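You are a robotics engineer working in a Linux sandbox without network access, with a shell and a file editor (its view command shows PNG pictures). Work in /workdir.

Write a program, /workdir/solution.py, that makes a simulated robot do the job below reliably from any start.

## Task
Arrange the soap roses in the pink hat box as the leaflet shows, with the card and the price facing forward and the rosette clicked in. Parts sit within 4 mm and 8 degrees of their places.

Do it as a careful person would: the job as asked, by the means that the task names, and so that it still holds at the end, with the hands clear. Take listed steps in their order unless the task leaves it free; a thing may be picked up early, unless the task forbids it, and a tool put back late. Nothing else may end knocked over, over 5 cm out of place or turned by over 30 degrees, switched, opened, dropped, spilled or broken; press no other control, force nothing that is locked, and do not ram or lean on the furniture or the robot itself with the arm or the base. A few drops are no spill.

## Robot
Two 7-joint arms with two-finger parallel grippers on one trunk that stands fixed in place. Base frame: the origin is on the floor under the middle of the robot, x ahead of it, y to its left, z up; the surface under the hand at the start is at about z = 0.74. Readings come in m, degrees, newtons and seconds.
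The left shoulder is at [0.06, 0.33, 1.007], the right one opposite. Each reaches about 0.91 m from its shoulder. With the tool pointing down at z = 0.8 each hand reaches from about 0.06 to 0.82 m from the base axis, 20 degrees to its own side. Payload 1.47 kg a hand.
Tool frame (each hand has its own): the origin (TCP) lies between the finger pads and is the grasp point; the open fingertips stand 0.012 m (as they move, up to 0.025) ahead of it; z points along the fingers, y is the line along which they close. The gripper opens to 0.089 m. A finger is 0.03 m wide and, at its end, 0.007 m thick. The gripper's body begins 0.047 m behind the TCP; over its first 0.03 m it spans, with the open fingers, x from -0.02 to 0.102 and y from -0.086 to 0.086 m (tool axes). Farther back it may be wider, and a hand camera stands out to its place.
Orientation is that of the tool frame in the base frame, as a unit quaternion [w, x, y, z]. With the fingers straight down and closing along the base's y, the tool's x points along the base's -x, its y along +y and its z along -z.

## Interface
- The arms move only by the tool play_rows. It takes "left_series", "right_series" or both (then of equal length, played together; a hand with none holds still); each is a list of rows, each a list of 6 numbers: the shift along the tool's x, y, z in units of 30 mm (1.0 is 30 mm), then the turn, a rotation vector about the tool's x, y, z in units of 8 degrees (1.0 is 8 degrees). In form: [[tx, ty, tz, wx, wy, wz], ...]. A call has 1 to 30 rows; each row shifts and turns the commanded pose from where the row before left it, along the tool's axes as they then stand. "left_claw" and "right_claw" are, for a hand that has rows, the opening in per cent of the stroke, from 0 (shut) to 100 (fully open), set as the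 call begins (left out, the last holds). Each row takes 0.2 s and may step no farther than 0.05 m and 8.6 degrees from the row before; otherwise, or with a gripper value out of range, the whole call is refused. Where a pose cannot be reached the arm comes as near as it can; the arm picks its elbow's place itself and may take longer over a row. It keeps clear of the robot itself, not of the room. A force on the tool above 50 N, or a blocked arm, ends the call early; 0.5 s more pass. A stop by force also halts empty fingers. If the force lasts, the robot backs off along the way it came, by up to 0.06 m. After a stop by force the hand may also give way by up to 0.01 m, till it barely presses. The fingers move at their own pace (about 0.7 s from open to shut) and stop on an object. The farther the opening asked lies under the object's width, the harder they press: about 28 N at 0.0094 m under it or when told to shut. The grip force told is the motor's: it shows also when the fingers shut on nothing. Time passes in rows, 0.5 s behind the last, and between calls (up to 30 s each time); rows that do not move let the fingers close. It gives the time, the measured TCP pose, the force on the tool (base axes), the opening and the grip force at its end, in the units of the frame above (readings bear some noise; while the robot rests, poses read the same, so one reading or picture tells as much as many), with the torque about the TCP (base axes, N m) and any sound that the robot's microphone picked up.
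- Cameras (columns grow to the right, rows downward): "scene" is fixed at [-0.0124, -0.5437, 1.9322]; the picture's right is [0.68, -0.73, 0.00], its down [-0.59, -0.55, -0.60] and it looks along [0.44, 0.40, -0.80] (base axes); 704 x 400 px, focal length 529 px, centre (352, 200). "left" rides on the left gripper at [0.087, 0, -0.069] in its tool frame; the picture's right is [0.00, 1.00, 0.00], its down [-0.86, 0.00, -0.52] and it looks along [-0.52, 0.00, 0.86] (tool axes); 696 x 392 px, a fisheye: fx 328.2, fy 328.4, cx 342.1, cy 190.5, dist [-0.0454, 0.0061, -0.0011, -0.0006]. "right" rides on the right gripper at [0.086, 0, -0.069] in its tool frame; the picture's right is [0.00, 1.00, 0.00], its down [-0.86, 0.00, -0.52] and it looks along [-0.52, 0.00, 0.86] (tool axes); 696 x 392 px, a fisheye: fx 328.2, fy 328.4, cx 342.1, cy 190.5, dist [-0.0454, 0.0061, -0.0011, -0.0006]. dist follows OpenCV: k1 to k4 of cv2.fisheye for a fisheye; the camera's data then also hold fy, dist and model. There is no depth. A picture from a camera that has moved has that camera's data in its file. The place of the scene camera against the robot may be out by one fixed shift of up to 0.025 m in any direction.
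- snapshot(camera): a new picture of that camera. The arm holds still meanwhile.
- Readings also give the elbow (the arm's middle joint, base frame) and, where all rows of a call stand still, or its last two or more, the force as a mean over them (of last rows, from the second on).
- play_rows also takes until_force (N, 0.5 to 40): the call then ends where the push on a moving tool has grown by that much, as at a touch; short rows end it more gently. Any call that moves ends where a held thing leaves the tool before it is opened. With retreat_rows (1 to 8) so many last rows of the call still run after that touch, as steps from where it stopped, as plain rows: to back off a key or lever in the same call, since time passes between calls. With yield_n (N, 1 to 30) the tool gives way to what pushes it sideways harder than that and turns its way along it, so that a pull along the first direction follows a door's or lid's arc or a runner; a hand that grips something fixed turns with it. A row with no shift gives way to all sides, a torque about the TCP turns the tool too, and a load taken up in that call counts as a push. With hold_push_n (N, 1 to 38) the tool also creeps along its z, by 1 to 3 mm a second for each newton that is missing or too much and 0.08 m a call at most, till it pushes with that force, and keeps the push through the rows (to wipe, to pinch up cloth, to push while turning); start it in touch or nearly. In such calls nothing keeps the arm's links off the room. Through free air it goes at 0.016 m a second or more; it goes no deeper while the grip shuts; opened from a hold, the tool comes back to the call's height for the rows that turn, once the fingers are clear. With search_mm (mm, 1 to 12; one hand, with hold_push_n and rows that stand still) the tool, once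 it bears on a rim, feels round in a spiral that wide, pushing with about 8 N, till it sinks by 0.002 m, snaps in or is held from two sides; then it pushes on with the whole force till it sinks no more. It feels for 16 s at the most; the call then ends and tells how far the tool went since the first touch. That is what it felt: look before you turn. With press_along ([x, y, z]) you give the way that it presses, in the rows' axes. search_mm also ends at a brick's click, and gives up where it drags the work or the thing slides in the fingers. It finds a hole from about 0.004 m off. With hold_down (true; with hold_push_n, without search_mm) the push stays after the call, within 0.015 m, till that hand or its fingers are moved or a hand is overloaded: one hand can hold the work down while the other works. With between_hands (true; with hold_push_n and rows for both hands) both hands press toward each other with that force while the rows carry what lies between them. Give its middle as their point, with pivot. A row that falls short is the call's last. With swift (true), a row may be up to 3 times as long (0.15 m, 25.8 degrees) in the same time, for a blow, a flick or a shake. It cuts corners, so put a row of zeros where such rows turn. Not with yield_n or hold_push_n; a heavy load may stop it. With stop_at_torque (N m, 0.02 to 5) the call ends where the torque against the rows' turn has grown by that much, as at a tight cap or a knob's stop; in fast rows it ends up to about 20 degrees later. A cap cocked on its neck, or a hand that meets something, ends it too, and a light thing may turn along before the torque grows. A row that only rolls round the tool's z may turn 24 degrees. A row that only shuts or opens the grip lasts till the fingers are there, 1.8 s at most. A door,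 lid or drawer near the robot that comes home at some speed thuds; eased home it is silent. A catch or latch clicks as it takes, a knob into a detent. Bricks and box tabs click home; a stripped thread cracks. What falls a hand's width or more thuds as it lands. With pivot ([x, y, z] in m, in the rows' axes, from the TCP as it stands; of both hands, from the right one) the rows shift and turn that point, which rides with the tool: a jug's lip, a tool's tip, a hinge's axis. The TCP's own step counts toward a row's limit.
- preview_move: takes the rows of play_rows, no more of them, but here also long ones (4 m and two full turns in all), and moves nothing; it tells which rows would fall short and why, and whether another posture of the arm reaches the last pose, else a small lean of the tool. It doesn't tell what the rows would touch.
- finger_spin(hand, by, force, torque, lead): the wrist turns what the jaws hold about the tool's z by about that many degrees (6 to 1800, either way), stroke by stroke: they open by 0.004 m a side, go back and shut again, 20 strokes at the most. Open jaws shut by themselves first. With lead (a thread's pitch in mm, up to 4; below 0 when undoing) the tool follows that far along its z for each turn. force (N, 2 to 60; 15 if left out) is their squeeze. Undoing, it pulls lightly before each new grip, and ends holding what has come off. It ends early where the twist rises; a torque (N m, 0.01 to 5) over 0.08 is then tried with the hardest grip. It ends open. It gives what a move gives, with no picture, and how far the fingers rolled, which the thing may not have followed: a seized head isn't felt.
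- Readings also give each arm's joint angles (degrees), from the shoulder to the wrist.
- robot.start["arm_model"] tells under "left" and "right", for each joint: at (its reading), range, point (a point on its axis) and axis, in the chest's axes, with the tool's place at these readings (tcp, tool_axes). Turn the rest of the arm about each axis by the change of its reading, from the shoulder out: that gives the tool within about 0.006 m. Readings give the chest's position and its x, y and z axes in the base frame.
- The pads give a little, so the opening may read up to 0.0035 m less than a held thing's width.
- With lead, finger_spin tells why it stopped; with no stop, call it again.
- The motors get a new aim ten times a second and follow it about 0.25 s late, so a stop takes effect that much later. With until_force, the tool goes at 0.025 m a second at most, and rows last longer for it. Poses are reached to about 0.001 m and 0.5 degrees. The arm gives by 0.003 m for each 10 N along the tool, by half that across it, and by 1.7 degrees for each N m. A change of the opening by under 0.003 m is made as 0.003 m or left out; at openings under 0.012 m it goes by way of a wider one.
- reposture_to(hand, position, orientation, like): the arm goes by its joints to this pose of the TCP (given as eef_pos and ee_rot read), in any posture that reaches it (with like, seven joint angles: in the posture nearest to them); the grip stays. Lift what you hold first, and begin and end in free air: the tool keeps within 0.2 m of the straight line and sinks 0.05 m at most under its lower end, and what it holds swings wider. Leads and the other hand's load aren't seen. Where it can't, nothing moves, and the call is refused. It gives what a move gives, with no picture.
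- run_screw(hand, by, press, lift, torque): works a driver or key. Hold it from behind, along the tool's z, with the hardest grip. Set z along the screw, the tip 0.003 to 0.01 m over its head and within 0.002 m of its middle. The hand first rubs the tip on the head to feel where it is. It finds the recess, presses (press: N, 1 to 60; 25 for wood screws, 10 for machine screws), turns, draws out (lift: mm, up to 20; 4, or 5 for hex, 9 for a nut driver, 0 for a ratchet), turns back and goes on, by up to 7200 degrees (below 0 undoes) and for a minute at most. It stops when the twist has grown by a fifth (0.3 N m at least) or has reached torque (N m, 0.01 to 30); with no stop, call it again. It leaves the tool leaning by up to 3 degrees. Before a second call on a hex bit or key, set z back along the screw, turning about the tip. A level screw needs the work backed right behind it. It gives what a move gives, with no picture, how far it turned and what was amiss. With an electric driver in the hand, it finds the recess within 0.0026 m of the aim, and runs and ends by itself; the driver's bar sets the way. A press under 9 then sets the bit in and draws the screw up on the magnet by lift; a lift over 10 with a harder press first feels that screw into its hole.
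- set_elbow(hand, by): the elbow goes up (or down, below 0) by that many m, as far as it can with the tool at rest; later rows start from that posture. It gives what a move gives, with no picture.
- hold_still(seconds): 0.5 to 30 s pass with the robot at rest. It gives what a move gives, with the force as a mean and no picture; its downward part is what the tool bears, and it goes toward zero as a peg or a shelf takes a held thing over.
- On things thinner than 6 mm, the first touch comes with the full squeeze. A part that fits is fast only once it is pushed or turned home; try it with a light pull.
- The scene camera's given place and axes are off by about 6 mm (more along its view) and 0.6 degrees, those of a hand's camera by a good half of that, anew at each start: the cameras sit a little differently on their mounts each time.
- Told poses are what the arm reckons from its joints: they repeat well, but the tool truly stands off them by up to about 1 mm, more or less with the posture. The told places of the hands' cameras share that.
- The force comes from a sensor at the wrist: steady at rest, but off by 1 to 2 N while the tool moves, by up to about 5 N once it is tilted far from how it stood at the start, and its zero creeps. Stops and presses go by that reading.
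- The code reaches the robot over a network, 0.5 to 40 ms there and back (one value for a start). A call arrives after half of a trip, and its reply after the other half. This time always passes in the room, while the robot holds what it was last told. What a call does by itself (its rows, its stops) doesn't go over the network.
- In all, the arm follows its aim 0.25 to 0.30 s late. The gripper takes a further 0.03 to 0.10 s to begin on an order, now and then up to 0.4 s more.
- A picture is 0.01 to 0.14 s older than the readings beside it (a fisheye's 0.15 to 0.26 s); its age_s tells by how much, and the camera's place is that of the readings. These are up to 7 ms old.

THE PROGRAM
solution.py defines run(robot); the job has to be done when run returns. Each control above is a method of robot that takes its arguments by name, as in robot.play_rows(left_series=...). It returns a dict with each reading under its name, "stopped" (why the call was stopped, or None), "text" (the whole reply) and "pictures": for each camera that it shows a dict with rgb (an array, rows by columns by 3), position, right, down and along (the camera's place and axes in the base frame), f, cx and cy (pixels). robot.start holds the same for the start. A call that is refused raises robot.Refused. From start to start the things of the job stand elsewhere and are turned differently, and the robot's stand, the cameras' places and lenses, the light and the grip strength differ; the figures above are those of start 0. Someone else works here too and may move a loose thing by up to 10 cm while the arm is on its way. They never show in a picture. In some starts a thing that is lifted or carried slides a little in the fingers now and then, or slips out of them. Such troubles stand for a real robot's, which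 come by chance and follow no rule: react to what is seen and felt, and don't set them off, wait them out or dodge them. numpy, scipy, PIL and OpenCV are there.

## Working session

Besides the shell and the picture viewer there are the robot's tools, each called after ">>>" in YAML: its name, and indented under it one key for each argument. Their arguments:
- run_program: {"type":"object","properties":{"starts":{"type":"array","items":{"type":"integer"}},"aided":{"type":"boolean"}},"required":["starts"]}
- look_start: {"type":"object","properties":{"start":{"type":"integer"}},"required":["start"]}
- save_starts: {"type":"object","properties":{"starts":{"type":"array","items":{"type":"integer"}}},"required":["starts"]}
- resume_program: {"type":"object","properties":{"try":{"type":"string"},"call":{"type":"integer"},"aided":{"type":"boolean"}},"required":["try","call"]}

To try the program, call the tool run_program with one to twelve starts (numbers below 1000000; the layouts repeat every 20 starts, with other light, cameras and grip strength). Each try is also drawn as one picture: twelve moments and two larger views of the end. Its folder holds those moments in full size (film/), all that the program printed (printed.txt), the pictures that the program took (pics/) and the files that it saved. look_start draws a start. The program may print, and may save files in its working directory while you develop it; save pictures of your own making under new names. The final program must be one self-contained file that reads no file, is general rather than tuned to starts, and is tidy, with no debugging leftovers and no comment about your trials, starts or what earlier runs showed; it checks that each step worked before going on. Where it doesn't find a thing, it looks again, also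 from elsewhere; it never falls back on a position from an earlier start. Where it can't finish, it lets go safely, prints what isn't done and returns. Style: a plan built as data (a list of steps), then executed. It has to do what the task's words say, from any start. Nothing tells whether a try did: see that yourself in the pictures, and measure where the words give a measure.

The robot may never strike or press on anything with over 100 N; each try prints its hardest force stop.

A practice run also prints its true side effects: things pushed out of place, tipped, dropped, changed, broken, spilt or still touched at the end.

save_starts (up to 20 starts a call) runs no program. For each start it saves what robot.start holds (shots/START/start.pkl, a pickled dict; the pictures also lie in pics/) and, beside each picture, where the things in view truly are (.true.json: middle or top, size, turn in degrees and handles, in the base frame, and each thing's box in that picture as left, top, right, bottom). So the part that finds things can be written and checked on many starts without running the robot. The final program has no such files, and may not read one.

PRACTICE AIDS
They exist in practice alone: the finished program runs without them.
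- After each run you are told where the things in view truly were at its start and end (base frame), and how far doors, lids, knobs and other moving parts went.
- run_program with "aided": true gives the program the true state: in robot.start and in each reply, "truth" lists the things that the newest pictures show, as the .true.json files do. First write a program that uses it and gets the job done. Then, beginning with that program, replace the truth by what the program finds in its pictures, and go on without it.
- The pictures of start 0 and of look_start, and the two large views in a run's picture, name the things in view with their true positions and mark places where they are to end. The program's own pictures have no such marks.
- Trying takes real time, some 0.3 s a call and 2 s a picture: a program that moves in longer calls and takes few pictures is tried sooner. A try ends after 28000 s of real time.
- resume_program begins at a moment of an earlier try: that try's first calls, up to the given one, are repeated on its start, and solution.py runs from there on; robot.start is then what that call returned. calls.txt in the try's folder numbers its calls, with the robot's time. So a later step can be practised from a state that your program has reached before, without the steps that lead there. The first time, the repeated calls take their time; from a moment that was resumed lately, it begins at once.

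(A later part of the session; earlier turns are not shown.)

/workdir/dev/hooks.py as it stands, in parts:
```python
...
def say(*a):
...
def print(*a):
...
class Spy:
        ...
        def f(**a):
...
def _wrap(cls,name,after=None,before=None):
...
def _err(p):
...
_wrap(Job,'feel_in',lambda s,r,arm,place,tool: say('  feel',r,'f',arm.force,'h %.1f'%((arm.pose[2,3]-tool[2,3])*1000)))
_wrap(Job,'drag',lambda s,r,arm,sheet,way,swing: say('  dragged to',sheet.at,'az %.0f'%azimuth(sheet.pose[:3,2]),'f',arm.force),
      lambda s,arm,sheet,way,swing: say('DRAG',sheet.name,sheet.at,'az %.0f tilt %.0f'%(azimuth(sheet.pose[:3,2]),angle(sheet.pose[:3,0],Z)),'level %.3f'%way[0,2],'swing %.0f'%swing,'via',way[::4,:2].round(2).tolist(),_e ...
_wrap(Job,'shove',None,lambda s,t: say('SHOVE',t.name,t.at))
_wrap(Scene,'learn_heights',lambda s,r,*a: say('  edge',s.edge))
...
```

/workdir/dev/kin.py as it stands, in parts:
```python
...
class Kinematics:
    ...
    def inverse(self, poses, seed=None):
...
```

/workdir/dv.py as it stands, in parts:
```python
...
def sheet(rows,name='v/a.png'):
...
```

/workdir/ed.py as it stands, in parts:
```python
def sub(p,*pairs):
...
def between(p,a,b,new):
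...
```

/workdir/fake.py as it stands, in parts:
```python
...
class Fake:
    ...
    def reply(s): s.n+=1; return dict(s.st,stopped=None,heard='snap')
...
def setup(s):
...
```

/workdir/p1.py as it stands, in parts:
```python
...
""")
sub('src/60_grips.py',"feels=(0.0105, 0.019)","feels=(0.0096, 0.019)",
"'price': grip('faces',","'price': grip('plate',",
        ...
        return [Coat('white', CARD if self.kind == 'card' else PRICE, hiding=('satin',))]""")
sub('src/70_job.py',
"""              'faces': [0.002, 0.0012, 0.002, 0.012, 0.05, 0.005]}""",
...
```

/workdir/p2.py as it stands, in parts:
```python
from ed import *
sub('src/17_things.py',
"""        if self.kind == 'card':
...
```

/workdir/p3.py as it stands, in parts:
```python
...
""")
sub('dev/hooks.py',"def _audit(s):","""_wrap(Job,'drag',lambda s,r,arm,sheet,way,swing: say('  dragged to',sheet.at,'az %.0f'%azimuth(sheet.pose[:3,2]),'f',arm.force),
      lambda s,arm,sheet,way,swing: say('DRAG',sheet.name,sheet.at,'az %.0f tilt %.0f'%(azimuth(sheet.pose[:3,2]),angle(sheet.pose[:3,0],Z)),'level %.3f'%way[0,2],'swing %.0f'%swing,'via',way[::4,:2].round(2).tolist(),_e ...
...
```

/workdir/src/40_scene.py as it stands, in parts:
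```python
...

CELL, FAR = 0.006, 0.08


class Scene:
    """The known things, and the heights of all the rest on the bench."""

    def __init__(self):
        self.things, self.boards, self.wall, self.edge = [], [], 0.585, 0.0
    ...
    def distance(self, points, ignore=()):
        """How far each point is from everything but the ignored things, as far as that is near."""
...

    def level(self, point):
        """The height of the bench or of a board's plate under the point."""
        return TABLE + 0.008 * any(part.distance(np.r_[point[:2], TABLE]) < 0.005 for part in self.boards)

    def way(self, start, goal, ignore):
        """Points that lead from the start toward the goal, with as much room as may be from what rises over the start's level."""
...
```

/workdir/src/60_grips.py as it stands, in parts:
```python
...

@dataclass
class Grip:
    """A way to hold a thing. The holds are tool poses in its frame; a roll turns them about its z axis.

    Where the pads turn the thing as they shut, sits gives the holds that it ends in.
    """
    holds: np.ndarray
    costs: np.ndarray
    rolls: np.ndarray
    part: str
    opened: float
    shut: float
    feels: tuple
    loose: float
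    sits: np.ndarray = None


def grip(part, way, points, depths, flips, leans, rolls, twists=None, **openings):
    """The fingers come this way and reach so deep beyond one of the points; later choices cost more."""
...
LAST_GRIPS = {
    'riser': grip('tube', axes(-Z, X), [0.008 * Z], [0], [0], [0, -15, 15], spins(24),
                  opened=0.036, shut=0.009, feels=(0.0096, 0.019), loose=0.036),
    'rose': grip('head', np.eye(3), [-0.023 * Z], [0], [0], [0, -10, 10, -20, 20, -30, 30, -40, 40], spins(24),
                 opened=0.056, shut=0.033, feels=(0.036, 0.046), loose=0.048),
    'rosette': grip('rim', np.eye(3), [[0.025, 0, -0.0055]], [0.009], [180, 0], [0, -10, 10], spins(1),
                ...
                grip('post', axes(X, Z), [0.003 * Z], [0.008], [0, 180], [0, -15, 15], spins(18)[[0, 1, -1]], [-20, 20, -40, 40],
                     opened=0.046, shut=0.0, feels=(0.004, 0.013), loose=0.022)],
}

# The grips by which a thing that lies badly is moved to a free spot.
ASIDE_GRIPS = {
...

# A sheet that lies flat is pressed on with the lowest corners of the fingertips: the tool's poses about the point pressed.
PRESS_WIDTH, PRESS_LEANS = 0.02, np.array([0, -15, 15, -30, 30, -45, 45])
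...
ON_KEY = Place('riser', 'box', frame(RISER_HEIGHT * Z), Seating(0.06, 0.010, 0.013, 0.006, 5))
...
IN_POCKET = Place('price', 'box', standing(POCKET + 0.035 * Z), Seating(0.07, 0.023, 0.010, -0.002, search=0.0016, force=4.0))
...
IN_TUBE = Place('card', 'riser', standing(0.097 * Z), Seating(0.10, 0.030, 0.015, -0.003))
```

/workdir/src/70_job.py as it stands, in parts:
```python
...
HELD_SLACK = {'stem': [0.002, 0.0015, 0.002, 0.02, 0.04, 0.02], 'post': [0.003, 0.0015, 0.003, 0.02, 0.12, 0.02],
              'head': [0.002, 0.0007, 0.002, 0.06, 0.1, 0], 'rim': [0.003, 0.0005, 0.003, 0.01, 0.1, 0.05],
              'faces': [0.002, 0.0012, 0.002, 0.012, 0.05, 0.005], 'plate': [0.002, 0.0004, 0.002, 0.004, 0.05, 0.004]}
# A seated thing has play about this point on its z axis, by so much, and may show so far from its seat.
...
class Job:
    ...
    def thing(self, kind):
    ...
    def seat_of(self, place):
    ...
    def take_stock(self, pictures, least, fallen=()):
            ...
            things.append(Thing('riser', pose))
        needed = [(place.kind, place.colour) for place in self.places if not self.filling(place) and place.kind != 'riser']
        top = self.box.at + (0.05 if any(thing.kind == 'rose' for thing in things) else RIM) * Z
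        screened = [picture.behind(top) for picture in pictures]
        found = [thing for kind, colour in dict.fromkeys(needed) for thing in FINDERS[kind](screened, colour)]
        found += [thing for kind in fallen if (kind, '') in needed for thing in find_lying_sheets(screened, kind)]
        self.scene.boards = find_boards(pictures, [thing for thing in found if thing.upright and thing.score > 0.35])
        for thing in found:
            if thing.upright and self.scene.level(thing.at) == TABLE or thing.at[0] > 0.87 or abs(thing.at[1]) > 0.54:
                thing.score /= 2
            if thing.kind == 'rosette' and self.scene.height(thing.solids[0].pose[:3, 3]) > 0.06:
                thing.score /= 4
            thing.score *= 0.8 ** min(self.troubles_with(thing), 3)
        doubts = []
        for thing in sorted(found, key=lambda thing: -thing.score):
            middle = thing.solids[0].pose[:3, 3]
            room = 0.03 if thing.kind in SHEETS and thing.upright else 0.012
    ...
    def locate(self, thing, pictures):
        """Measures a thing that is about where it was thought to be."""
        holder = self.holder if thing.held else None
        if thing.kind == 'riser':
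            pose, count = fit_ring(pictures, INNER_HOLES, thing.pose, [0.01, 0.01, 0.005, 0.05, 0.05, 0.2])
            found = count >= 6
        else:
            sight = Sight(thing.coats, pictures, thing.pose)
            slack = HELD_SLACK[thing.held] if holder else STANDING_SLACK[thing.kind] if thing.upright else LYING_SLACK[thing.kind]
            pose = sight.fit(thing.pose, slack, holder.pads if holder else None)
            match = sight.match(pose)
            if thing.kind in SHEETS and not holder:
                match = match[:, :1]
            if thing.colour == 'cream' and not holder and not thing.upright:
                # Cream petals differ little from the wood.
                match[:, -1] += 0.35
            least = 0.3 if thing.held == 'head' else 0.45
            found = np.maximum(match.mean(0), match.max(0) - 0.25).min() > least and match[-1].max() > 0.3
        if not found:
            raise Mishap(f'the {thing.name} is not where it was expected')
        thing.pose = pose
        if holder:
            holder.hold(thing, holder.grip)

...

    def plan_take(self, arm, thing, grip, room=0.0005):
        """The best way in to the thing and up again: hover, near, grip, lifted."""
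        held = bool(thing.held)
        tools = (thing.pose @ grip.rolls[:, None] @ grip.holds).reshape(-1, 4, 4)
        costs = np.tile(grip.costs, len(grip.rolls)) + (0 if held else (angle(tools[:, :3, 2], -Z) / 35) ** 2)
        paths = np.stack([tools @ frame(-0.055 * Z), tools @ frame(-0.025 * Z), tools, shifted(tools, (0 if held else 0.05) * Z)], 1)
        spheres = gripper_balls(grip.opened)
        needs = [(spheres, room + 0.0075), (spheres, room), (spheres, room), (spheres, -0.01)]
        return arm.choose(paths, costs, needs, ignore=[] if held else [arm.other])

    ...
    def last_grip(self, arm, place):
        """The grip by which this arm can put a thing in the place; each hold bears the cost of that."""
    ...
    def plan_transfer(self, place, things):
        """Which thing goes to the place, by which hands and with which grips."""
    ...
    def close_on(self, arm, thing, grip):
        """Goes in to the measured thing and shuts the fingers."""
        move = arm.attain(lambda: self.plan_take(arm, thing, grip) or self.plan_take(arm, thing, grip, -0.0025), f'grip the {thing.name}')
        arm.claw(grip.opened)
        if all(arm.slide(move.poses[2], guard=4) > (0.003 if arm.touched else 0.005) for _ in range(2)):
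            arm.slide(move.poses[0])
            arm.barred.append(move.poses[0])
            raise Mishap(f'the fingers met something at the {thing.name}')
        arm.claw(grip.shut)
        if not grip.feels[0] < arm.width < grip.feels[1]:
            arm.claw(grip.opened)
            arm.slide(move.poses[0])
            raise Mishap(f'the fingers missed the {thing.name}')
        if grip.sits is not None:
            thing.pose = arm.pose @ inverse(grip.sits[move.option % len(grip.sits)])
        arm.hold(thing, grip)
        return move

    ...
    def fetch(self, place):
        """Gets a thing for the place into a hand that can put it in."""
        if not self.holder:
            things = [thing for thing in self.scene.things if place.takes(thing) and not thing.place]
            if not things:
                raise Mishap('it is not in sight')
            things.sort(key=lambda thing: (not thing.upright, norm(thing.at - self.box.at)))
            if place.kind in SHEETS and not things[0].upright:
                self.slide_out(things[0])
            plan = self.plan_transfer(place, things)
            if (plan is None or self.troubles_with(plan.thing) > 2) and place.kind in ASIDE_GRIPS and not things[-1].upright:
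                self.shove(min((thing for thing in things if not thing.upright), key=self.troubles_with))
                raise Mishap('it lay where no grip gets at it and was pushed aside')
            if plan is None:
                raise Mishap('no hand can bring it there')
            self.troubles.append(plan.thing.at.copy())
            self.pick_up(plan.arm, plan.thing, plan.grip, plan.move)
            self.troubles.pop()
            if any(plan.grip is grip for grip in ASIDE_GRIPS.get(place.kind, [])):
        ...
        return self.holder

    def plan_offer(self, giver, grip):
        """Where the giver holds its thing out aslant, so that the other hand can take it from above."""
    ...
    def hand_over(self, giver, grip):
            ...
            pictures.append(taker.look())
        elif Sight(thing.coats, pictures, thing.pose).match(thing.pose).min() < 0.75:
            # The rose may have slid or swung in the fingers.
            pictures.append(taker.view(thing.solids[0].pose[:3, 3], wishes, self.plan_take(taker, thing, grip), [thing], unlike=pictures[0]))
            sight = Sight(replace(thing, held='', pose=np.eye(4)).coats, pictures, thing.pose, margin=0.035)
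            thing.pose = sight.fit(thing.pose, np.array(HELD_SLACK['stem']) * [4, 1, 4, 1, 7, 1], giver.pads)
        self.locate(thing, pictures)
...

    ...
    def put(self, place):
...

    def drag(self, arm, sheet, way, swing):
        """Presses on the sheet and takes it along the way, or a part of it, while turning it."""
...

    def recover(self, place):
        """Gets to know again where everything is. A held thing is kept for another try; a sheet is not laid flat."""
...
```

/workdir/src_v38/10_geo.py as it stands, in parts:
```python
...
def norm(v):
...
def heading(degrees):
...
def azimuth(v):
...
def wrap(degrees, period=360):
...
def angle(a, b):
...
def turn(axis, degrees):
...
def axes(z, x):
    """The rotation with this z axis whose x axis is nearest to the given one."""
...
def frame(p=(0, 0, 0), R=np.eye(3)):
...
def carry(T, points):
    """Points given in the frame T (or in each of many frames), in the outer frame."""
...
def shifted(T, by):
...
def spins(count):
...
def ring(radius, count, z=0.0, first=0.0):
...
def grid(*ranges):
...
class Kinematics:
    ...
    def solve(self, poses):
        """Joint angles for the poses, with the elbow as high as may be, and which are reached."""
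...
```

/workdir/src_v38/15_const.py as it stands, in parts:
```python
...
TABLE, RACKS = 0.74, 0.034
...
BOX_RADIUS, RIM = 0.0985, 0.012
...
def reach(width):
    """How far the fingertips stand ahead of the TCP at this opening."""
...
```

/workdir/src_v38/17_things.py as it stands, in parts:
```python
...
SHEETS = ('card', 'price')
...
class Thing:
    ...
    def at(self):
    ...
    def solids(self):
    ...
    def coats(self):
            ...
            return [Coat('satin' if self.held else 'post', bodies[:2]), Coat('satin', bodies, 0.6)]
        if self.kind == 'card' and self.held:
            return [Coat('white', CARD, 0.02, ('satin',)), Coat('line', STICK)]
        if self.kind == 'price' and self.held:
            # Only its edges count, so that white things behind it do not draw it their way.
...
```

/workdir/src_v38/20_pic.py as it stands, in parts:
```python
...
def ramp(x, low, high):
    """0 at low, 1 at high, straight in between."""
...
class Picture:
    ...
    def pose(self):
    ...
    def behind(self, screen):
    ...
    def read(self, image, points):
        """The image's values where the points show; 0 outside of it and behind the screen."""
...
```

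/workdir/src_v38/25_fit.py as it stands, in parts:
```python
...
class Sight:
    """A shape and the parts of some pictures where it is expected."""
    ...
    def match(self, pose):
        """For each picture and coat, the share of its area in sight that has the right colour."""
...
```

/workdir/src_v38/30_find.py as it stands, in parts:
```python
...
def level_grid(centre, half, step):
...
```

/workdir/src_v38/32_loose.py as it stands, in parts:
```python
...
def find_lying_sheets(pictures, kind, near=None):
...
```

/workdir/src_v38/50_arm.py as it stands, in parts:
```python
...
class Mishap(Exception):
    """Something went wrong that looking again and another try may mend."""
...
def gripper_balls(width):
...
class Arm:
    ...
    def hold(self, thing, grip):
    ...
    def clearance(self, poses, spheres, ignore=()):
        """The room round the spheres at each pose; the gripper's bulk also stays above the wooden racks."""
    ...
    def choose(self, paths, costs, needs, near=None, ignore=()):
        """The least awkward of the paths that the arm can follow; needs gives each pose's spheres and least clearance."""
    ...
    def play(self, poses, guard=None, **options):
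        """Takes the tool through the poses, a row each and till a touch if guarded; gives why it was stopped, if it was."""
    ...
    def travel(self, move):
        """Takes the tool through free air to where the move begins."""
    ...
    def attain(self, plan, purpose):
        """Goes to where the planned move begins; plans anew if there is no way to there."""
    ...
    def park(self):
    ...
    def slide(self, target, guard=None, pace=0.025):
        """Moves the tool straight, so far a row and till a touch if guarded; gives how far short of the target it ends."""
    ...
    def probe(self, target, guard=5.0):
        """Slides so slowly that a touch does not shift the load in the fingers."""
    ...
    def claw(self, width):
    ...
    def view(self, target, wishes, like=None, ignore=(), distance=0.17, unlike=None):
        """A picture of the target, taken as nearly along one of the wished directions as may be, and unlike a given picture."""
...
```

```bash
cd /workdir && cp -r src src_v41 && cat > p4.py <<'E'
from ed import *
between('src/60_grips.py','# A sheet that lies flat is pressed','@dataclass\nclass Seating','''# A price that lies flat is moved between the open fingers, whose tips slide on the bench beside it without squeezing it.
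# The tool's poses and the outline of price and fingers are given about its middle, x along its length.
PRICE_MIDDLE, CAGE_WIDTH = 0.019 * Z, 0.046
CAGES = spins(2) @ frame(R=axes(-Z, X)) @ frame(-reach(CAGE_WIDTH) * Z)
CAGE_OUTLINE = np.r_[grid([-0.033], [-0.021, 0, 0.021]), grid([0.039], [-0.015, 0.015]), grid([-0.015, 0.015], [-0.032, 0, 0.032])]


''')
sub('src/60_grips.py',"""    Where the pads turn the thing as they shut, sits gives the holds that it ends in.
""","""    Where the pads turn the thing as they shut, sits gives the holds that it ends in.
    Room is what the fingers need round them; below 0 they go down till they touch the bench.
""","    sits: np.ndarray = None\n","    sits: np.ndarray = None\n    room: float = 0.0005\n",
"""                     opened=0.046, shut=0.0, feels=(0.004, 0.013), loose=0.022)],
}""","""                     opened=0.046, shut=0.0, feels=(0.004, 0.013), loose=0.022)],
    'card': [grip('stick', axes(-X, Z), [0.045 * Z, 0.06 * Z, 0.075 * Z], [0.006, 0.003], [0, 180], [0, -15, 15], spins(24),
                  opened=0.016, shut=0.0, feels=(0.0006, 0.005), loose=0.024, room=-0.003)],
}""")
between('src/40_scene.py','    def level(self, point):',None,'''    def on_board(self, points, margin=0.005):
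        return np.any([part.distance(points * [1, 1, 0] + TABLE * Z) < margin for part in self.boards], 0)

    def way_to_edge(self, price):
        """The stops (x, y, heading) of the caged price till it stands out over the front edge; it goes sideways or turns on the spot."""
        start, facing, ways = carry(price.pose, PRICE_MIDDLE) * [1, 1, 0], azimuth(price.pose[:3, 2]), []
        for first, slant in grid(np.linspace(-0.12, 0.12, 13), [30, 45]):
            bend = start + first * heading(facing + 90)
            for halt in [bend, *grid(self.edge + np.array([0.045, 0.06]), [-0.53, -0.56, -0.59], [0])]:
                middle = facing + wrap(azimuth(halt - bend) + 90 - facing, 180) * (halt is not bend)
                last = middle + wrap(slant - middle)
                end = halt + (halt[0] - self.edge - 0.008) / heading(slant)[1] * heading(slant + 90)
                ways.append(np.c_[np.array([start, bend, bend, halt, halt, end])[:, :2], [facing, facing, middle, middle, last, last]])
        ways = np.array(ways)
        x, y, headings = np.linspace(ways[:, :-1], ways[:, 1:], 12).T
        points = np.stack([x, y, 0 * x + TABLE + 0.024], -1)
        points = np.array([points + ahead * heading(headings) + aside * heading(headings + 90) for ahead, aside in CAGE_OUTLINE])
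        room = self.distance(points.reshape(-1, 3), [price]).reshape(points.shape[:-1]).min(0)
        tolls = 1 + 40 * ramp(room, 0.014, 0) ** 2 + 3 * self.on_board(points, 0.025).any(0)
        tolls += 100 * (self.on_board(points[4]) > self.on_board(start))
        tolls[:-1] += 100 * ramp(x[:-1] - self.edge, 0.04, 0.02)
        costs = (tolls.mean(-1).T * travels(ways)).sum(1) + 20 * np.maximum(np.abs(ways[:, -1, 1] + 0.505) - 0.02, 0)
        return ways[costs.argmin()]
''')
sub('src/40_scene.py',"CELL, FAR = 0.006, 0.08\n",'''CELL, FAR = 0.006, 0.08


def travels(stops):
    """How far the caging fingers go from each stop to the next."""
    return norm(np.diff(stops, axis=-2) * [1, 1, 0.0008]) + 1e-6
''')
between('src/70_job.py','    def drag(self','    def recover(self','''    def sweep_along(self, arm, price, stops):
        """Takes the price between the open fingers and moves it along the first part of its way."""
        lengths = np.r_[0, np.cumsum(travels(stops))]
        length = min(lengths[3 if lengths[3] > 0.03 else -1], 0.15)
        level = TABLE + 0.008 * self.scene.on_board(carry(price.pose, PRICE_MIDDLE + grid([0], [-0.03, 0.03], [-0.015, 0.015]))).any()
        steps = np.column_stack([np.interp(np.linspace(0, length, 30), lengths, column) for column in stops.T])
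        courses = np.array([frame([x, y, level + 0.005], turn(Z, facing)) for x, y, facing in steps]) @ CAGES[:, None]
        paths = np.concatenate([shifted(courses[:, :1], 0.06 * Z), courses[:, [0, 7, 14, 22, 29]]], 1)
        needs = [(gripper_balls(CAGE_WIDTH), least) for least in [0.01, 0.001] + [-0.02] * 4]
        ignore = [thing for thing in self.scene.things if thing is price or thing.kind == 'rose' and not thing.upright]
        poses = courses[arm.attain(lambda: arm.choose(paths, np.zeros(2), needs, ignore=ignore), 'move the price').option]
        arm.claw(CAGE_WIDTH + 0.008)
        arm.slide(poses[0], guard=4)
        arm.probe(shifted(arm.aim, -0.018 * Z), guard=3)
        if arm.pose[2, 3] > poses[0, 2, 3] + 0.006:
            arm.slide(paths[0, 0] @ inverse(courses[0, 0]) @ poses[0])
            raise Mishap('the fingers met something at the price')
        arm.slide(shifted(arm.pose, 0.002 * Z))
        arm.claw(CAGE_WIDTH)
        arm.play(shifted(poses, (arm.pose[2, 3] - poses[0, 2, 3]) * Z), hold_push_n=3)
        price.pose = poses[-1] @ inverse(poses[0]) @ price.pose
        arm.slide(shifted(arm.pose, 0.05 * Z))

    def slide_out(self, price):
        """Brings a price that has fallen to where its top stands out over the bench's edge, beside the robot's platform."""
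        arm = self.arms[1]
        arm.other.park()
        for _ in range(10):
            pictures = [arm.view(price.at, ring(0.5, 12) - Z, ignore=[price], distance=0.2)]
            pictures.append(arm.view(price.at, ring(0.5, 12) - Z, ignore=[price], distance=0.2, unlike=pictures[0]))
            found = find_lying_sheets([picture.behind(self.box.at + RIM * Z) for picture in pictures], 'price', price.at)
            heads = [thing.solids[0] for thing in self.scene.things if thing.kind == 'rose']
            found = [other for other in found if other.score > 0.2 and all(head.distance(other.at) > 0.005 for head in heads)]
            if not found:
                self.troubles.append(price.at.copy())
                raise Mishap('the price is not where it was expected')
            price.pose = max(found, key=lambda other: other.score).pose
            if self.plan_take(arm, price, LAST_GRIPS['price']):
                return
            self.sweep_along(arm, price, self.scene.way_to_edge(price))
        raise Mishap('the price does not come to the edge')

''')
sub('src/70_job.py',"            arm.slide(paths[0, 0] @ inverse(courses[0, 0]) @ poses[0])\n","            arm.slide(shifted(poses[0], 0.06 * Z))\n",
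"if thing.upright and self.scene.level(thing.at) == TABLE or","if thing.upright and not self.scene.on_board(thing.at) or",
"if place.kind in SHEETS and not things[0].upright:","if place.kind == 'price' and not things[0].upright:",
"def plan_take(self, arm, thing, grip, room=0.0005):","def plan_take(self, arm, thing, grip, spare=0.0):",
"        spheres = gripper_balls(grip.opened)\n        needs = [(spheres, room + 0.0075)","        spheres, room = gripper_balls(grip.opened), grip.room + spare\n        needs = [(spheres, room + 0.0075)",
"self.plan_take(arm, thing, grip, -0.0025)","self.plan_take(arm, thing, grip, -0.003)",
"            if thing.kind in SHEETS and not holder:\n","            if thing.kind in SHEETS and thing.held != LAST_GRIPS[thing.kind].part:\n",
"'faces': [0.002, 0.0012, 0.002, 0.012, 0.05, 0.005], 'plate': [0.002, 0.0004, 0.002, 0.004, 0.05, 0.004]}",
"'faces': [0.002, 0.0012, 0.002, 0.012, 0.05, 0.005], 'plate': [0.002, 0.0004, 0.002, 0.004, 0.05, 0.004],\n              'stick': [0.002, 0.0007, 0.001, 0.1, 0.03, 0.02]}",
"        elif Sight(thing.coats, pictures, thing.pose).match(thing.pose).min() < 0.75:\n            # The rose may have","        elif thing.kind == 'card' or Sight(thing.coats, pictures, thing.pose).match(thing.pose).min() < 0.75:\n            # It may have",
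"np.array(HELD_SLACK['stem']) * [4, 1, 4, 1, 7, 1]","np.array(HELD_SLACK[thing.held]) * [4, 1, 4, 1, 7, 1]")
sub('src/17_things.py',"if self.kind == 'card' and self.held:","if self.held == 'faces':","if self.kind == 'price' and self.held:","if self.held == 'plate':")
between('dev/hooks.py',"_wrap(Job,'drag'","_wrap(Job,'shove'","""_wrap(Job,'sweep_along',lambda s,r,arm,sheet,way: say('  swept to',sheet.at,'az %.0f'%azimuth(sheet.pose[:3,2]),'f',arm.force),
      lambda s,arm,sheet,way: say('SWEEP',sheet.at,'az %.0f tilt %.0f'%(azimuth(sheet.pose[:3,2]),angle(sheet.pose[:3,0],Z)),'via',way[[1,2,3,5]].round(2).tolist(),_err(carry(sheet.pose,.022*Z))))
""")
E
python p4.py && sed -n 95,110p src/10_geo.py && cat > t43.py <<'E'
import sys; sys.argv=['x']
from fake import *
robot,job,P=setup(21)
for a in job.arms: robot.put(a.name,a.rest,a.kinematics.solve(a.rest)[0][0]); a.read(robot.reply()); a.aim=a.pose
print(job.scene.edge); arm=job.arms[1]; all_=list(job.scene.things)
for over in (.008,.012):
  for y in (-.48,-.495,-.51,-.53):
    row=[]
    for az in (0,15,22,30,38,45,55):
        z=heading(az); t=Thing('price',frame(np.array([job.scene.edge+over,y,TABLE+.001])-.019*z,axes(z,Z)))
        job.scene.things=[job.box,t]; G=job.last_grip(arm,IN_POCKET)
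        m=job.plan_take(arm,t,G); row.append('  -  ' if m is None else '%5.1f'%m.cost)
    print(over,y,*row)
pr=next(t for t in all_ if t.kind=='price'); print('price at',pr.at)
np.set_printoptions(precision=3,suppress=True)
for d,az in (([-.055,.04],0),([.055,.03],180),([-.05,-.05],30),([-.15,.1],70)):
    t=Thing('price',frame(np.r_[pr.at[:2]+d,TABLE+.009],axes(heading(az),Z))); job.scene.things=[x for x in all_ if x is not pr]+[t]
    for k in range(7):
        if job.plan_take(arm,t,LAST_GRIPS['price']): print('  done',t.at); break
        t0=time.time(); w=job.scene.way_to_edge(t); print(k,w[[0,1,2,3,5]].round(3).tolist(),'%.1fs'%(time.time()-t0))
        try: job.sweep_along(arm,t,w)
        except Mishap as e: print(e); break
        if not job.scene.on_board(t.at): t.pose[2,3]=TABLE+.001
cd=next(t for t in all_ if t.kind=='card')
for d,az in (([-.08,.05],0),([.03,.06],180),([-.03,-.08],114),([-.15,.1],70)):
    t=Thing('card',frame(np.r_[cd.at[:2]+d,TABLE+.0015],axes(heading(az),Z))); t.pose[2,3]+=.008*job.scene.on_board(t.at); job.scene.things=[x for x in all_ if x is not cd]+[t]
    job.thing('riser').pose=job.seat_of(ON_KEY)
    p=job.plan_transfer(IN_TUBE,[t]); print('card',t.at,p and (p.arm.name,p.grip.part,p.cost))
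    if p:
        p.arm.travel(p.move); p.arm.slide(p.move.poses[2]); robot.felt=.003; p.arm.claw(0.); p.arm.hold(t,p.grip); p.arm.slide(p.move.poses[3])
        o=job.plan_offer(p.arm,job.last_grip(p.arm.other,IN_TUBE)); print('  offer',o and o.cost); p.arm.load=None; robot.felt=0; p.arm.claw(.03); p.arm.park()
E
python t43.py
```

```text
def sphere(count):
    """Directions spread evenly all round."""
    z = np.linspace(-1, 1, count + 2)[1:-1]
    return np.sqrt(1 - z ** 2)[:, None] * heading(137.508 * np.arange(count)) + z[:, None] * Z


def grid(*ranges):
    return np.array(list(itertools.product(*ranges)), float)


class Kinematics:
    """Forward and inverse kinematics of one arm, for many poses at once."""

    def __init__(self, model, chest):
        self.at = np.radians(model['at'])
0.18600000000000003
0.008 -0.48  10.2   8.9   8.4   8.6   9.0   9.5  11.3
0.008 -0.495   8.9   8.4   8.2   8.4   8.9   9.4  11.1
0.008 -0.51   8.7   8.3   8.1   8.3   8.9   9.2  11.0
0.008 -0.53   8.5   8.1   7.9   8.2   8.7   9.2  10.8
0.012 -0.48  10.9   9.5   9.0   9.3   9.9  11.4  13.7
0.012 -0.495   9.2   8.8   8.9   9.2   9.8  11.3  13.6
0.012 -0.51   9.1   8.7   8.7   9.0   9.6  11.2  13.4
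0.012 -0.53   8.9   8.5   8.5   9.0   9.4  11.0  13.3
price at [ 0.57  -0.295  0.805]
0 [[0.534, -0.255, 0.0], [0.534, -0.355, 0.0], [0.534, -0.355, -59.991], [0.231, -0.53, -59.991], [0.194, -0.493, 45.0]] 0.4s
the right hand has no room to move the price
0 [[0.606, -0.265, 180.0], [0.606, -0.365, 180.0], [0.606, -0.365, 113.749], [0.231, -0.53, 113.749], [0.194, -0.493, 45.0]] 0.4s
the right hand has no room to move the price
0 [[0.536, -0.336, 30.0], [0.556, -0.37, 30.0], [0.556, -0.37, 116.16], [0.231, -0.53, 116.16], [0.194, -0.493, 45.0]] 0.3s
the right hand has no room to move the price
0 [[0.426, -0.177, 70.0], [0.314, -0.136, 70.0], [0.314, -0.136, -10.33], [0.231, -0.59, -10.33], [0.194, -0.526, 30.0]] 0.3s
the right hand has no room to move the price
card [ 0.558 -0.248  0.749] ('right', 'stick', np.float64(3.252114626059692))
  offer 0.5618321376800908
card [ 0.668 -0.238  0.749] ('right', 'stick', np.float64(3.361538649365147))
  offer 0.7187739935948219
card [ 0.608 -0.378  0.741] None
card [ 0.488 -0.198  0.749] ('right', 'stick', np.float64(3.2214761563205574))
  offer 0.711354439556115
```

```bash
cd /workdir && cat > t44.py <<'E'
exec(open('t43.py').read().split("for over in")[0])
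pr=next(t for t in all_ if t.kind=='price')
t=Thing('price',frame(np.r_[pr.at[:2]+[-.15,.1],TABLE+.009],axes(heading(70),Z))); job.scene.things=[x for x in all_ if x is not pr]+[t]
ch=arm.choose
def choose(paths,costs,needs,near=None,ignore=()):
    print(paths.shape,[ (arm.clearance(paths[:,k],s,ignore)-l).round(3) for k,(s,l) in enumerate(needs)]); print(paths[0,1].round(3)); print(arm.kinematics.solve(paths[:,0]))
    r=ch(paths,costs,needs,near,ignore); print(r); raise SystemExit
arm.choose=choose
job.sweep_along(arm,t,job.scene.way_to_edge(t))
E
python t44.py
```

```text
0.18600000000000003
(2, 6, 4, 4) [array([0.044, 0.044]), array([0.004, 0.004]), array([0.025, 0.025]), array([0.025, 0.025]), array([0.025, 0.025]), array([0.025, 0.025])]
[[ 0.342  0.94   0.     0.426]
 [ 0.94  -0.342  0.    -0.177]
 [ 0.     0.    -1.     0.768]
 [ 0.     0.     0.     1.   ]]
(array([[ 0.3954, -0.0029, -0.    ,  2.4924,  0.    ,  0.6519, -0.8263],
       [ 0.3956, -0.0028,  0.    ,  2.4922,  0.    ,  0.652 ,  2.3155]]), array([ True,  True]))
None
```

```bash
cd /workdir && sed -i 's/^    r=ch(paths.*/    q=arm.kinematics.solve(paths[:,0])[0]\n    for k in range(6): q,ok=arm.kinematics.follow(paths[:,k],q,steps=8); print(paths[0,k,:3,3],np.degrees(q[0]).round(),ok,arm.link_clearance(q,ignore))\n    print(np.degrees([arm.kinematics.low,arm.kinematics.high])); raise SystemExit/' t44.py && python t44.py | tail -8; sed -n 106,169p src/10_geo.py
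```

```text
[ 0.4265 -0.1771  0.8282] [ 23.  -0.  -0. 143.   0.  37. -47.] [ True  True] [0.1439 0.1439]
[ 0.4265 -0.1771  0.7682] [ 23.   9.   0. 144.  -0.  26. -47.] [ True  True] [0.128 0.128]
[ 0.3925 -0.1648  0.7682] [ 25.   6.   1. 150.  -0.  25. -43.] [ True  True] [0.128 0.128]
[ 0.3585 -0.1524  0.7682] [ 29.   2.   2. 150.  -0.  24. -39.] [False False] [0.1366 0.1366]
[ 0.3196 -0.1382  0.7682] [ 33.  -4.   4. 150.   1.  24. -34.] [False False] [0.1315 0.1314]
[ 0.3137 -0.1361  0.7682] [ 32.  -5.   6. 150.   1.  24.   4.] [False False] [0.1307 0.0671]
[[-167. -108. -167.   24. -167.  -50. -167.]
 [ 167.  110.  167.  150.  167.  170.  167.]]
class Kinematics:
    """Forward and inverse kinematics of one arm, for many poses at once."""

    def __init__(self, model, chest):
        self.at = np.radians(model['at'])
        self.low, self.high = np.radians(model['range']).T + np.radians([[8], [-8]])
        self.low[3], self.high[3], self.low[5] = np.radians([24, 150, -50])
        self.points = np.array(model['point']) + chest
        self.axes = unit(model['axis'])
        self.cross = np.array([np.cross(np.eye(3), a) for a in self.axes])
        tool_axes = Rotation.from_matrix(np.array(model['tool_axes']).T).as_matrix()
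        self.tool = frame(np.array(model['tcp']) + chest, tool_axes)
        self.shoulder = self.points[0]

    def forward(self, q):
        """The tool's poses, the joints' axes and a point on each of them."""
        n = len(q)
        T = np.tile(np.eye(4), (n, 1, 1))
        R, t = T[:, :3, :3], T[:, :3, 3]
        directions, points = np.empty((n, 7, 3)), np.empty((n, 7, 3))
        for j, K in enumerate(self.cross):
            directions[:, j], points[:, j] = R @ self.axes[j], R @ self.points[j] + t
            a = (q[:, j] - self.at[j])[:, None, None]
            R = R @ (np.eye(3) + np.sin(a) * K + (1 - np.cos(a)) * (K @ K))
            t = points[:, j] - R @ self.points[j]
        T[:, :3, :3], T[:, :3, 3] = R, t
        return T @ self.tool, directions, points

    def follow(self, poses, q, swing=None, steps=20):
        """Joint angles for the poses, reached from q, and which of them are reached."""
        for step in range(steps):
            T, directions, points = self.forward(q)
            spin = Rotation.from_matrix(poses[:, :3, :3] @ np.swapaxes(T[:, :3, :3], 1, 2))
            error = np.c_[poses[:, :3, 3] - T[:, :3, 3], 0.25 * spin.as_rotvec()]
            J = np.concatenate([np.cross(directions, T[:, None, :3, 3] - points), 0.25 * directions], 2)
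            pull = np.zeros_like(q)
            if swing is not None and step < steps - 10:
                pull[:, 2] = 0.5 * (swing - q[:, 2])
            ease = np.where((q <= self.low) | (q >= self.high), 0.05, 1.0) * [1, 1, 0.5, 1, 1, 1, 1]
            Jw = J * ease[:, :, None]
            rest = error - np.einsum('nji,nj->ni', J, pull)
            move = Jw @ np.linalg.solve(np.swapaxes(J, 1, 2) @ Jw + 2e-5 * np.eye(6), rest[:, :, None])
            move = move[:, :, 0] + pull
            move /= np.maximum(1, np.abs(move).max(1, keepdims=True) / 0.4)
            q = np.clip(q + move, self.low, self.high)
        return q, norm(error) < 0.001

    def solve(self, poses):
        """Joint angles for the poses, with the elbow as high as may be, and which are reached."""
        poses = np.asarray(poses).reshape(-1, 4, 4)
        best, done = np.zeros((len(poses), 7)), np.zeros(len(poses), bool)
        wrist = poses[:, :3, 3] - 0.25 * poses[:, :3, 2] - self.shoulder
        for swing in np.radians([0, 35, -35]):
            todo = np.flatnonzero(~done & (norm(wrist) < 0.76))
            if not len(todo):
                break
            q = np.tile(np.radians([0.0, 10, 0, 95, 0, 85, 0]), (len(todo), 1))
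            q[:, 0] = -np.sign(self.shoulder[1]) * np.radians(azimuth(wrist[todo]))
            T, directions, _ = self.forward(q)
            E = np.swapaxes(T[:, :3, :3], 1, 2) @ poses[todo, :3, :3]
            twist = np.arctan2(E[:, 1, 0] - E[:, 0, 1], E[:, 0, 0] + E[:, 1, 1])
            q[:, 6] = twist * np.sign((directions[:, 6] * T[:, :3, 2]).sum(1))
            best[todo], done[todo] = self.follow(poses[todo], q, swing, 32)
        return best, done
```

```bash
cd /workdir && cat > t45.py <<'E'
exec(open('t43.py').read().split("for over in")[0])
print(np.round(robot.start['arm_model']['right']['range'],1).tolist())
K=arm.kinematics; K.high[3]=np.radians(175)
for y in (-.3,-.4,-.45,-.5,-.55,-.6,-.65,-.7):
    P_=np.array([frame([x,y,.764],axes(-Z,X)) for x in (.19,.23,.27,.31,.35,.4,.45)]); q,ok=K.solve(P_); print(y,[int(np.degrees(a[3])) if o else None for a,o in zip(q,ok)])
rows=[]
for s in range(20,40):
    robot,job,P=setup(s); h=job.scene.heights; f=job.scene.floor
    m=(f[...,0]<.7)&(f[...,1]<-.1)&(f[...,1]>-.8); i=np.flatnonzero(m.any(1)); j=np.flatnonzero(m.any(0))
    g=level_grid(np.array([.43,-.48,TABLE]),.33,.003); 
    im=np.zeros(g.shape[:2]+(3,)); w=np.zeros(g.shape[:2])+1e-6
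    for p in P:
        k=p.read(p.seen,g)/norm(g-p.eye)**8; im+=p.read(p.rgb,g)*k[...,None]; w+=k
    im=(im/w[...,None]).astype(np.uint8); d=job.scene.distance((g+.024*Z).reshape(-1,3)).reshape(w.shape)
    im[(d<.004)&(d>0)]=(0,255,255)
    for y in (-.5,-.6): im[:,int((y+.81)/.003)]=(255,0,0)
    rows.append(im[::-1,::-1,::-1])
cv2.imwrite('v/a.png',np.vstack([np.hstack(rows[k:k+7]+[0*rows[0]]*(7-len(rows[k:k+7]))) for k in (0,7,14)]))
E
python t45.py
```

```text
0.18600000000000003
[[-175.0, 175.0], [-116.0, 118.0], [-175.0, 175.0], [-3.0, 181.0], [-175.0, 175.0], [-95.0, 178.0], [-175.0, 175.0]]
-0.3 [None, None, None, 172, 165, 155, 145]
-0.4 [None, None, None, 171, 163, 154, 144]
-0.45 [None, None, 174, 168, 160, 151, 142]
-0.5 [None, 174, 169, 163, 156, 147, 138]
-0.55 [172, 167, 162, 157, 151, 142, 133]
-0.6 [163, 159, 155, 150, 144, 136, 127]
-0.65 [154, 151, 147, 142, 137, 129, 120]
-0.7 [145, 142, 138, 133, 128, 121, 112]
```

View /workdir/v/a.png

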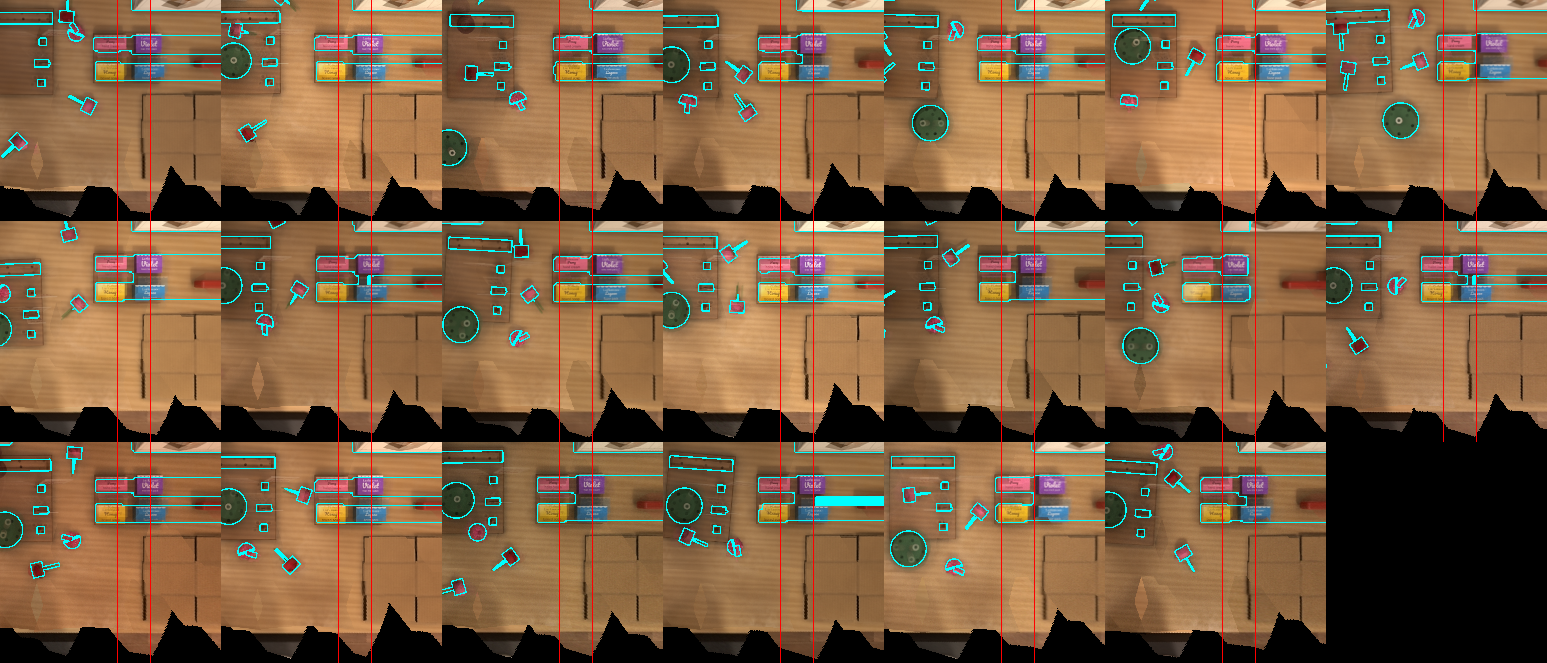

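```bash
cd /workdir && cat > p5.py <<'E'
from ed import *
between('src/60_grips.py','# A price that lies flat is moved','@dataclass\nclass Seating','''# A price that lies flat is pushed by its shoulders. The fingertips slide on the bench on both sides of its tab without squeezing it.
# The tool's poses and the outline of price and fingers are given about its middle, with x toward the tab.
PRICE_MIDDLE, FORK_WIDTH, FORK_LEANS = 0.019 * Z, 0.034, np.repeat([0, 30, 42, 54], 2)
FORKS = np.array([frame((0.016 if lean else 0.042) * X, axes(-Z, X) @ turn(Y, -lean)) @ frame([-0.015, 0, -reach(FORK_WIDTH)]) @ flip
                  for lean, flip in zip(FORK_LEANS, itertools.cycle(spins(2)))])
FORK_OUTLINE = np.r_[grid([-0.033, -0.01], [-0.021, 0, 0.021]), grid([0.015, 0.042], [-0.026, 0.026])]


''')
between('src/40_scene.py','    def way_to_edge(self',None,'''    def way_to_edge(self, price):
        """The stops (x, y, heading) of the lying price till it stands out over the front edge: sideways, then top first in two stretches."""
        start, facing, ways = carry(price.pose, PRICE_MIDDLE) * [1, 1, 0], azimuth(price.pose[:3, 2]), []
        for aside, y, slant, stretch in grid(np.linspace(-0.1, 0.1, 11), [-0.485, -0.505], [5, 20, 35], [0, 0.08, 0.16, 0.24]):
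            bend, end = start + aside * heading(facing + 90), np.array([self.edge + 0.009, y, 0])
            halt = end + stretch * heading(slant)
            first = facing + wrap(azimuth(bend - halt) - facing)
            last = first + wrap(slant - first) * (stretch > 0)
            ways.append(np.c_[np.array([start, bend, bend, halt, halt, end])[:, :2], [facing, facing, first, first, last, last]])
        ways = np.array(ways)
        x, y, headings = np.linspace(ways[:, :-1], ways[:, 1:], 12).T
        middles = np.stack([x, y, 0 * x + TABLE + 0.024], -1)
        points = np.array([middles + ahead * heading(headings) + aside * heading(headings + 90) for ahead, aside in FORK_OUTLINE])
        room = self.distance(points.reshape(-1, 3), [price]).reshape(points.shape[:-1]).min(0)
        tolls = 1 + 40 * ramp(room, 0.014, 0) ** 2 + 100 * (self.on_board(middles, 0.02) > self.on_board(start, 0.025))
        tolls[[0, 1, 3]] *= 3
        costs = (tolls.mean(-1).T * travels(ways)).sum(1) + 0.01 * np.maximum(np.abs(wrap(ways[:, -1, 2] - 22)) - 20, 0)
        return ways[costs.argmin()]
''')
sub('src/40_scene.py','How far the caging fingers go from each stop to the next.','How far the fingers go between stops that are given by x, y and heading.')
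between('src/70_job.py','    def sweep_along(self','    def slide_out(self','''    def push_along(self, arm, price, stops):
        """Moves the lying price a part of its way: upright fingers shift it sideways and turn it, slanted ones drive it ahead."""
        turning = travels(stops)[:2].sum() > 0.02
        if turning:
            stops = stops[:3]
        else:
            stops = np.array([stops[0], stops[2] + min(0.03 / travels(stops)[2], 1) * (stops[3] - stops[2]), stops[3]])
        lengths = np.r_[0, np.cumsum(travels(stops))]
        steps = np.column_stack([np.interp(np.linspace(0, min(lengths[-1], 0.16), 30), lengths, column) for column in stops.T])
        level = TABLE + 0.008 * self.scene.on_board(carry(price.pose, grid([0], [-0.025, 0.025], [0.035, 0.06]))).any()
        courses = np.array([frame([x, y, level + 0.005], turn(Z, facing)) for x, y, facing in steps]) @ FORKS[:, None]
        paths = np.concatenate([shifted(courses[:, :1], 0.06 * Z), courses[:, [0, 7, 14, 22, 29]]], 1)
        needs = [(gripper_balls(FORK_WIDTH), least) for least in [0.01, 0.001] + [-0.005] * 4]
        ignore = [thing for thing in self.scene.things if thing is price or thing.kind == 'rose' and not thing.upright]
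        costs = np.abs(FORK_LEANS - (0 if turning else 35)) / 10
        poses = courses[arm.attain(lambda: arm.choose(paths, costs, needs, ignore=ignore), 'push the price').option]
        arm.claw(FORK_WIDTH + 0.004)
        arm.slide(poses[0], guard=4)
        arm.probe(shifted(arm.aim, -0.018 * Z), guard=3)
        if arm.pose[2, 3] < poses[0, 2, 3] + 0.006:
            arm.slide(shifted(arm.pose, 0.001 * Z))
            arm.claw(FORK_WIDTH)
            arm.play(shifted(poses, (arm.pose[2, 3] - poses[0, 2, 3]) * Z), hold_push_n=3, press_along=(-Z @ poses[0, :3, :3]).tolist())
            price.pose = poses[-1] @ inverse(poses[0]) @ price.pose
        arm.slide(shifted(arm.pose, 0.05 * Z))

''')
sub('src/70_job.py','self.sweep_along(','self.push_along(')
sub('dev/hooks.py',"'sweep_along'","'push_along'")
sub('t43.py','sweep_along','push_along',"for over in (.008,.012):","for over in ():","([-.03,-.08],114),","([-.03,-.08],10),")
E
python p5.py && sed -i 's/^np.set_printoptions(precision=3,suppress=True)/np.set_printoptions(precision=3,suppress=True); _c=arm.choose\ndef ch(p,c,n,near=None,ignore=()):\n    m=_c(p,c,n,near,ignore)\n    if len(p)==8 and p.shape[1]==6: print("     lean",m and FORK_LEANS[m.option],m and round(m.cost,1),m and (m.poses[1]@[0,0,1,0]).round(2))\n    return m\narm.choose=ch/' t43.py && python t43.py
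```

```text
0.18600000000000003
price at [ 0.57  -0.295  0.805]
0 [[0.534, -0.255, 0.0], [0.534, -0.275, 0.0], [0.534, -0.275, 26.931], [0.392, -0.347, 26.931], [0.195, -0.485, 35.0]] 0.3s
     lean None None None
     lean None None None
     lean None None None
     lean None None None
     lean None None None
     lean None None None
the right hand has no room to push the price
0 [[0.606, -0.265, 180.0], [0.606, -0.365, 180.0], [0.606, -0.365, 355.292], [0.392, -0.347, 355.292], [0.195, -0.485, 395.0]] 0.4s
     lean None None None
     lean None None None
     lean None None None
     lean None None None
     lean None None None
     lean None None None
the right hand has no room to push the price
0 [[0.536, -0.336, 30.0], [0.536, -0.336, 30.0], [0.536, -0.336, 30.179], [0.421, -0.403, 30.179], [0.195, -0.485, 20.0]] 0.3s
     lean 0 6.2 [ 0.  0. -1.  0.]
1 [[0.421, -0.403, 30.179], [0.421, -0.403, 30.179], [0.421, -0.403, 24.354], [0.195, -0.505, 24.354], [0.195, -0.505, 24.354]] 0.3s
     lean 42 2.7 [-0.58 -0.34 -0.74  0.  ]
2 [[0.275, -0.469, 24.354], [0.275, -0.469, 24.354], [0.275, -0.469, 24.354], [0.195, -0.505, 24.354], [0.195, -0.505, 24.354]] 0.3s
     lean None None None
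     lean None None None
     lean None None None
     lean None None None
     lean None None None
     lean None None None
the right hand has no room to push the price
0 [[0.426, -0.177, 70.0], [0.445, -0.184, 70.0], [0.445, -0.184, 84.082], [0.421, -0.423, 84.082], [0.195, -0.505, 20.0]] 0.3s
     lean 0 1.6 [ 0.  0. -1.  0.]
1 [[0.445, -0.184, 84.082], [0.445, -0.184, 84.082], [0.445, -0.184, 84.082], [0.421, -0.423, 84.082], [0.195, -0.505, 20.0]] 0.3s
     lean 42 1.0 [-0.07 -0.67 -0.74  0.  ]
2 [[0.429, -0.343, 84.082], [0.429, -0.343, 84.082], [0.429, -0.343, 31.249], [0.195, -0.485, 31.249], [0.195, -0.485, 31.249]] 0.3s
     lean 0 1.8 [ 0.  0. -1.  0.]
3 [[0.429, -0.343, 31.249], [0.429, -0.343, 31.249], [0.429, -0.343, 31.249], [0.195, -0.485, 31.249], [0.195, -0.485, 31.249]] 0.3s
     lean 42 2.8 [-0.57 -0.35 -0.74  0.  ]
4 [[0.292, -0.426, 31.249], [0.292, -0.426, 31.249], [0.292, -0.426, 31.249], [0.195, -0.485, 31.249], [0.195, -0.485, 31.249]] 0.3s
     lean None None None
     lean None None None
     lean None None None
     lean None None None
     lean None None None
     lean None None None
the right hand has no room to push the price
card [ 0.558 -0.248  0.749] ('right', 'stick', np.float64(3.4798429931107235))
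  offer 0.5618321376800908
card [ 0.668 -0.238  0.749] ('right', 'stick', np.float64(3.361538649365147))
  offer 0.7187739935948219
card [ 0.608 -0.378  0.741] ('right', 'stick', np.float64(3.2740286953075652))
  offer 0.6207006581442353
card [ 0.488 -0.198  0.749] ('right', 'stick', np.float64(3.2214761563205574))
  offer 0.711354439556115
```

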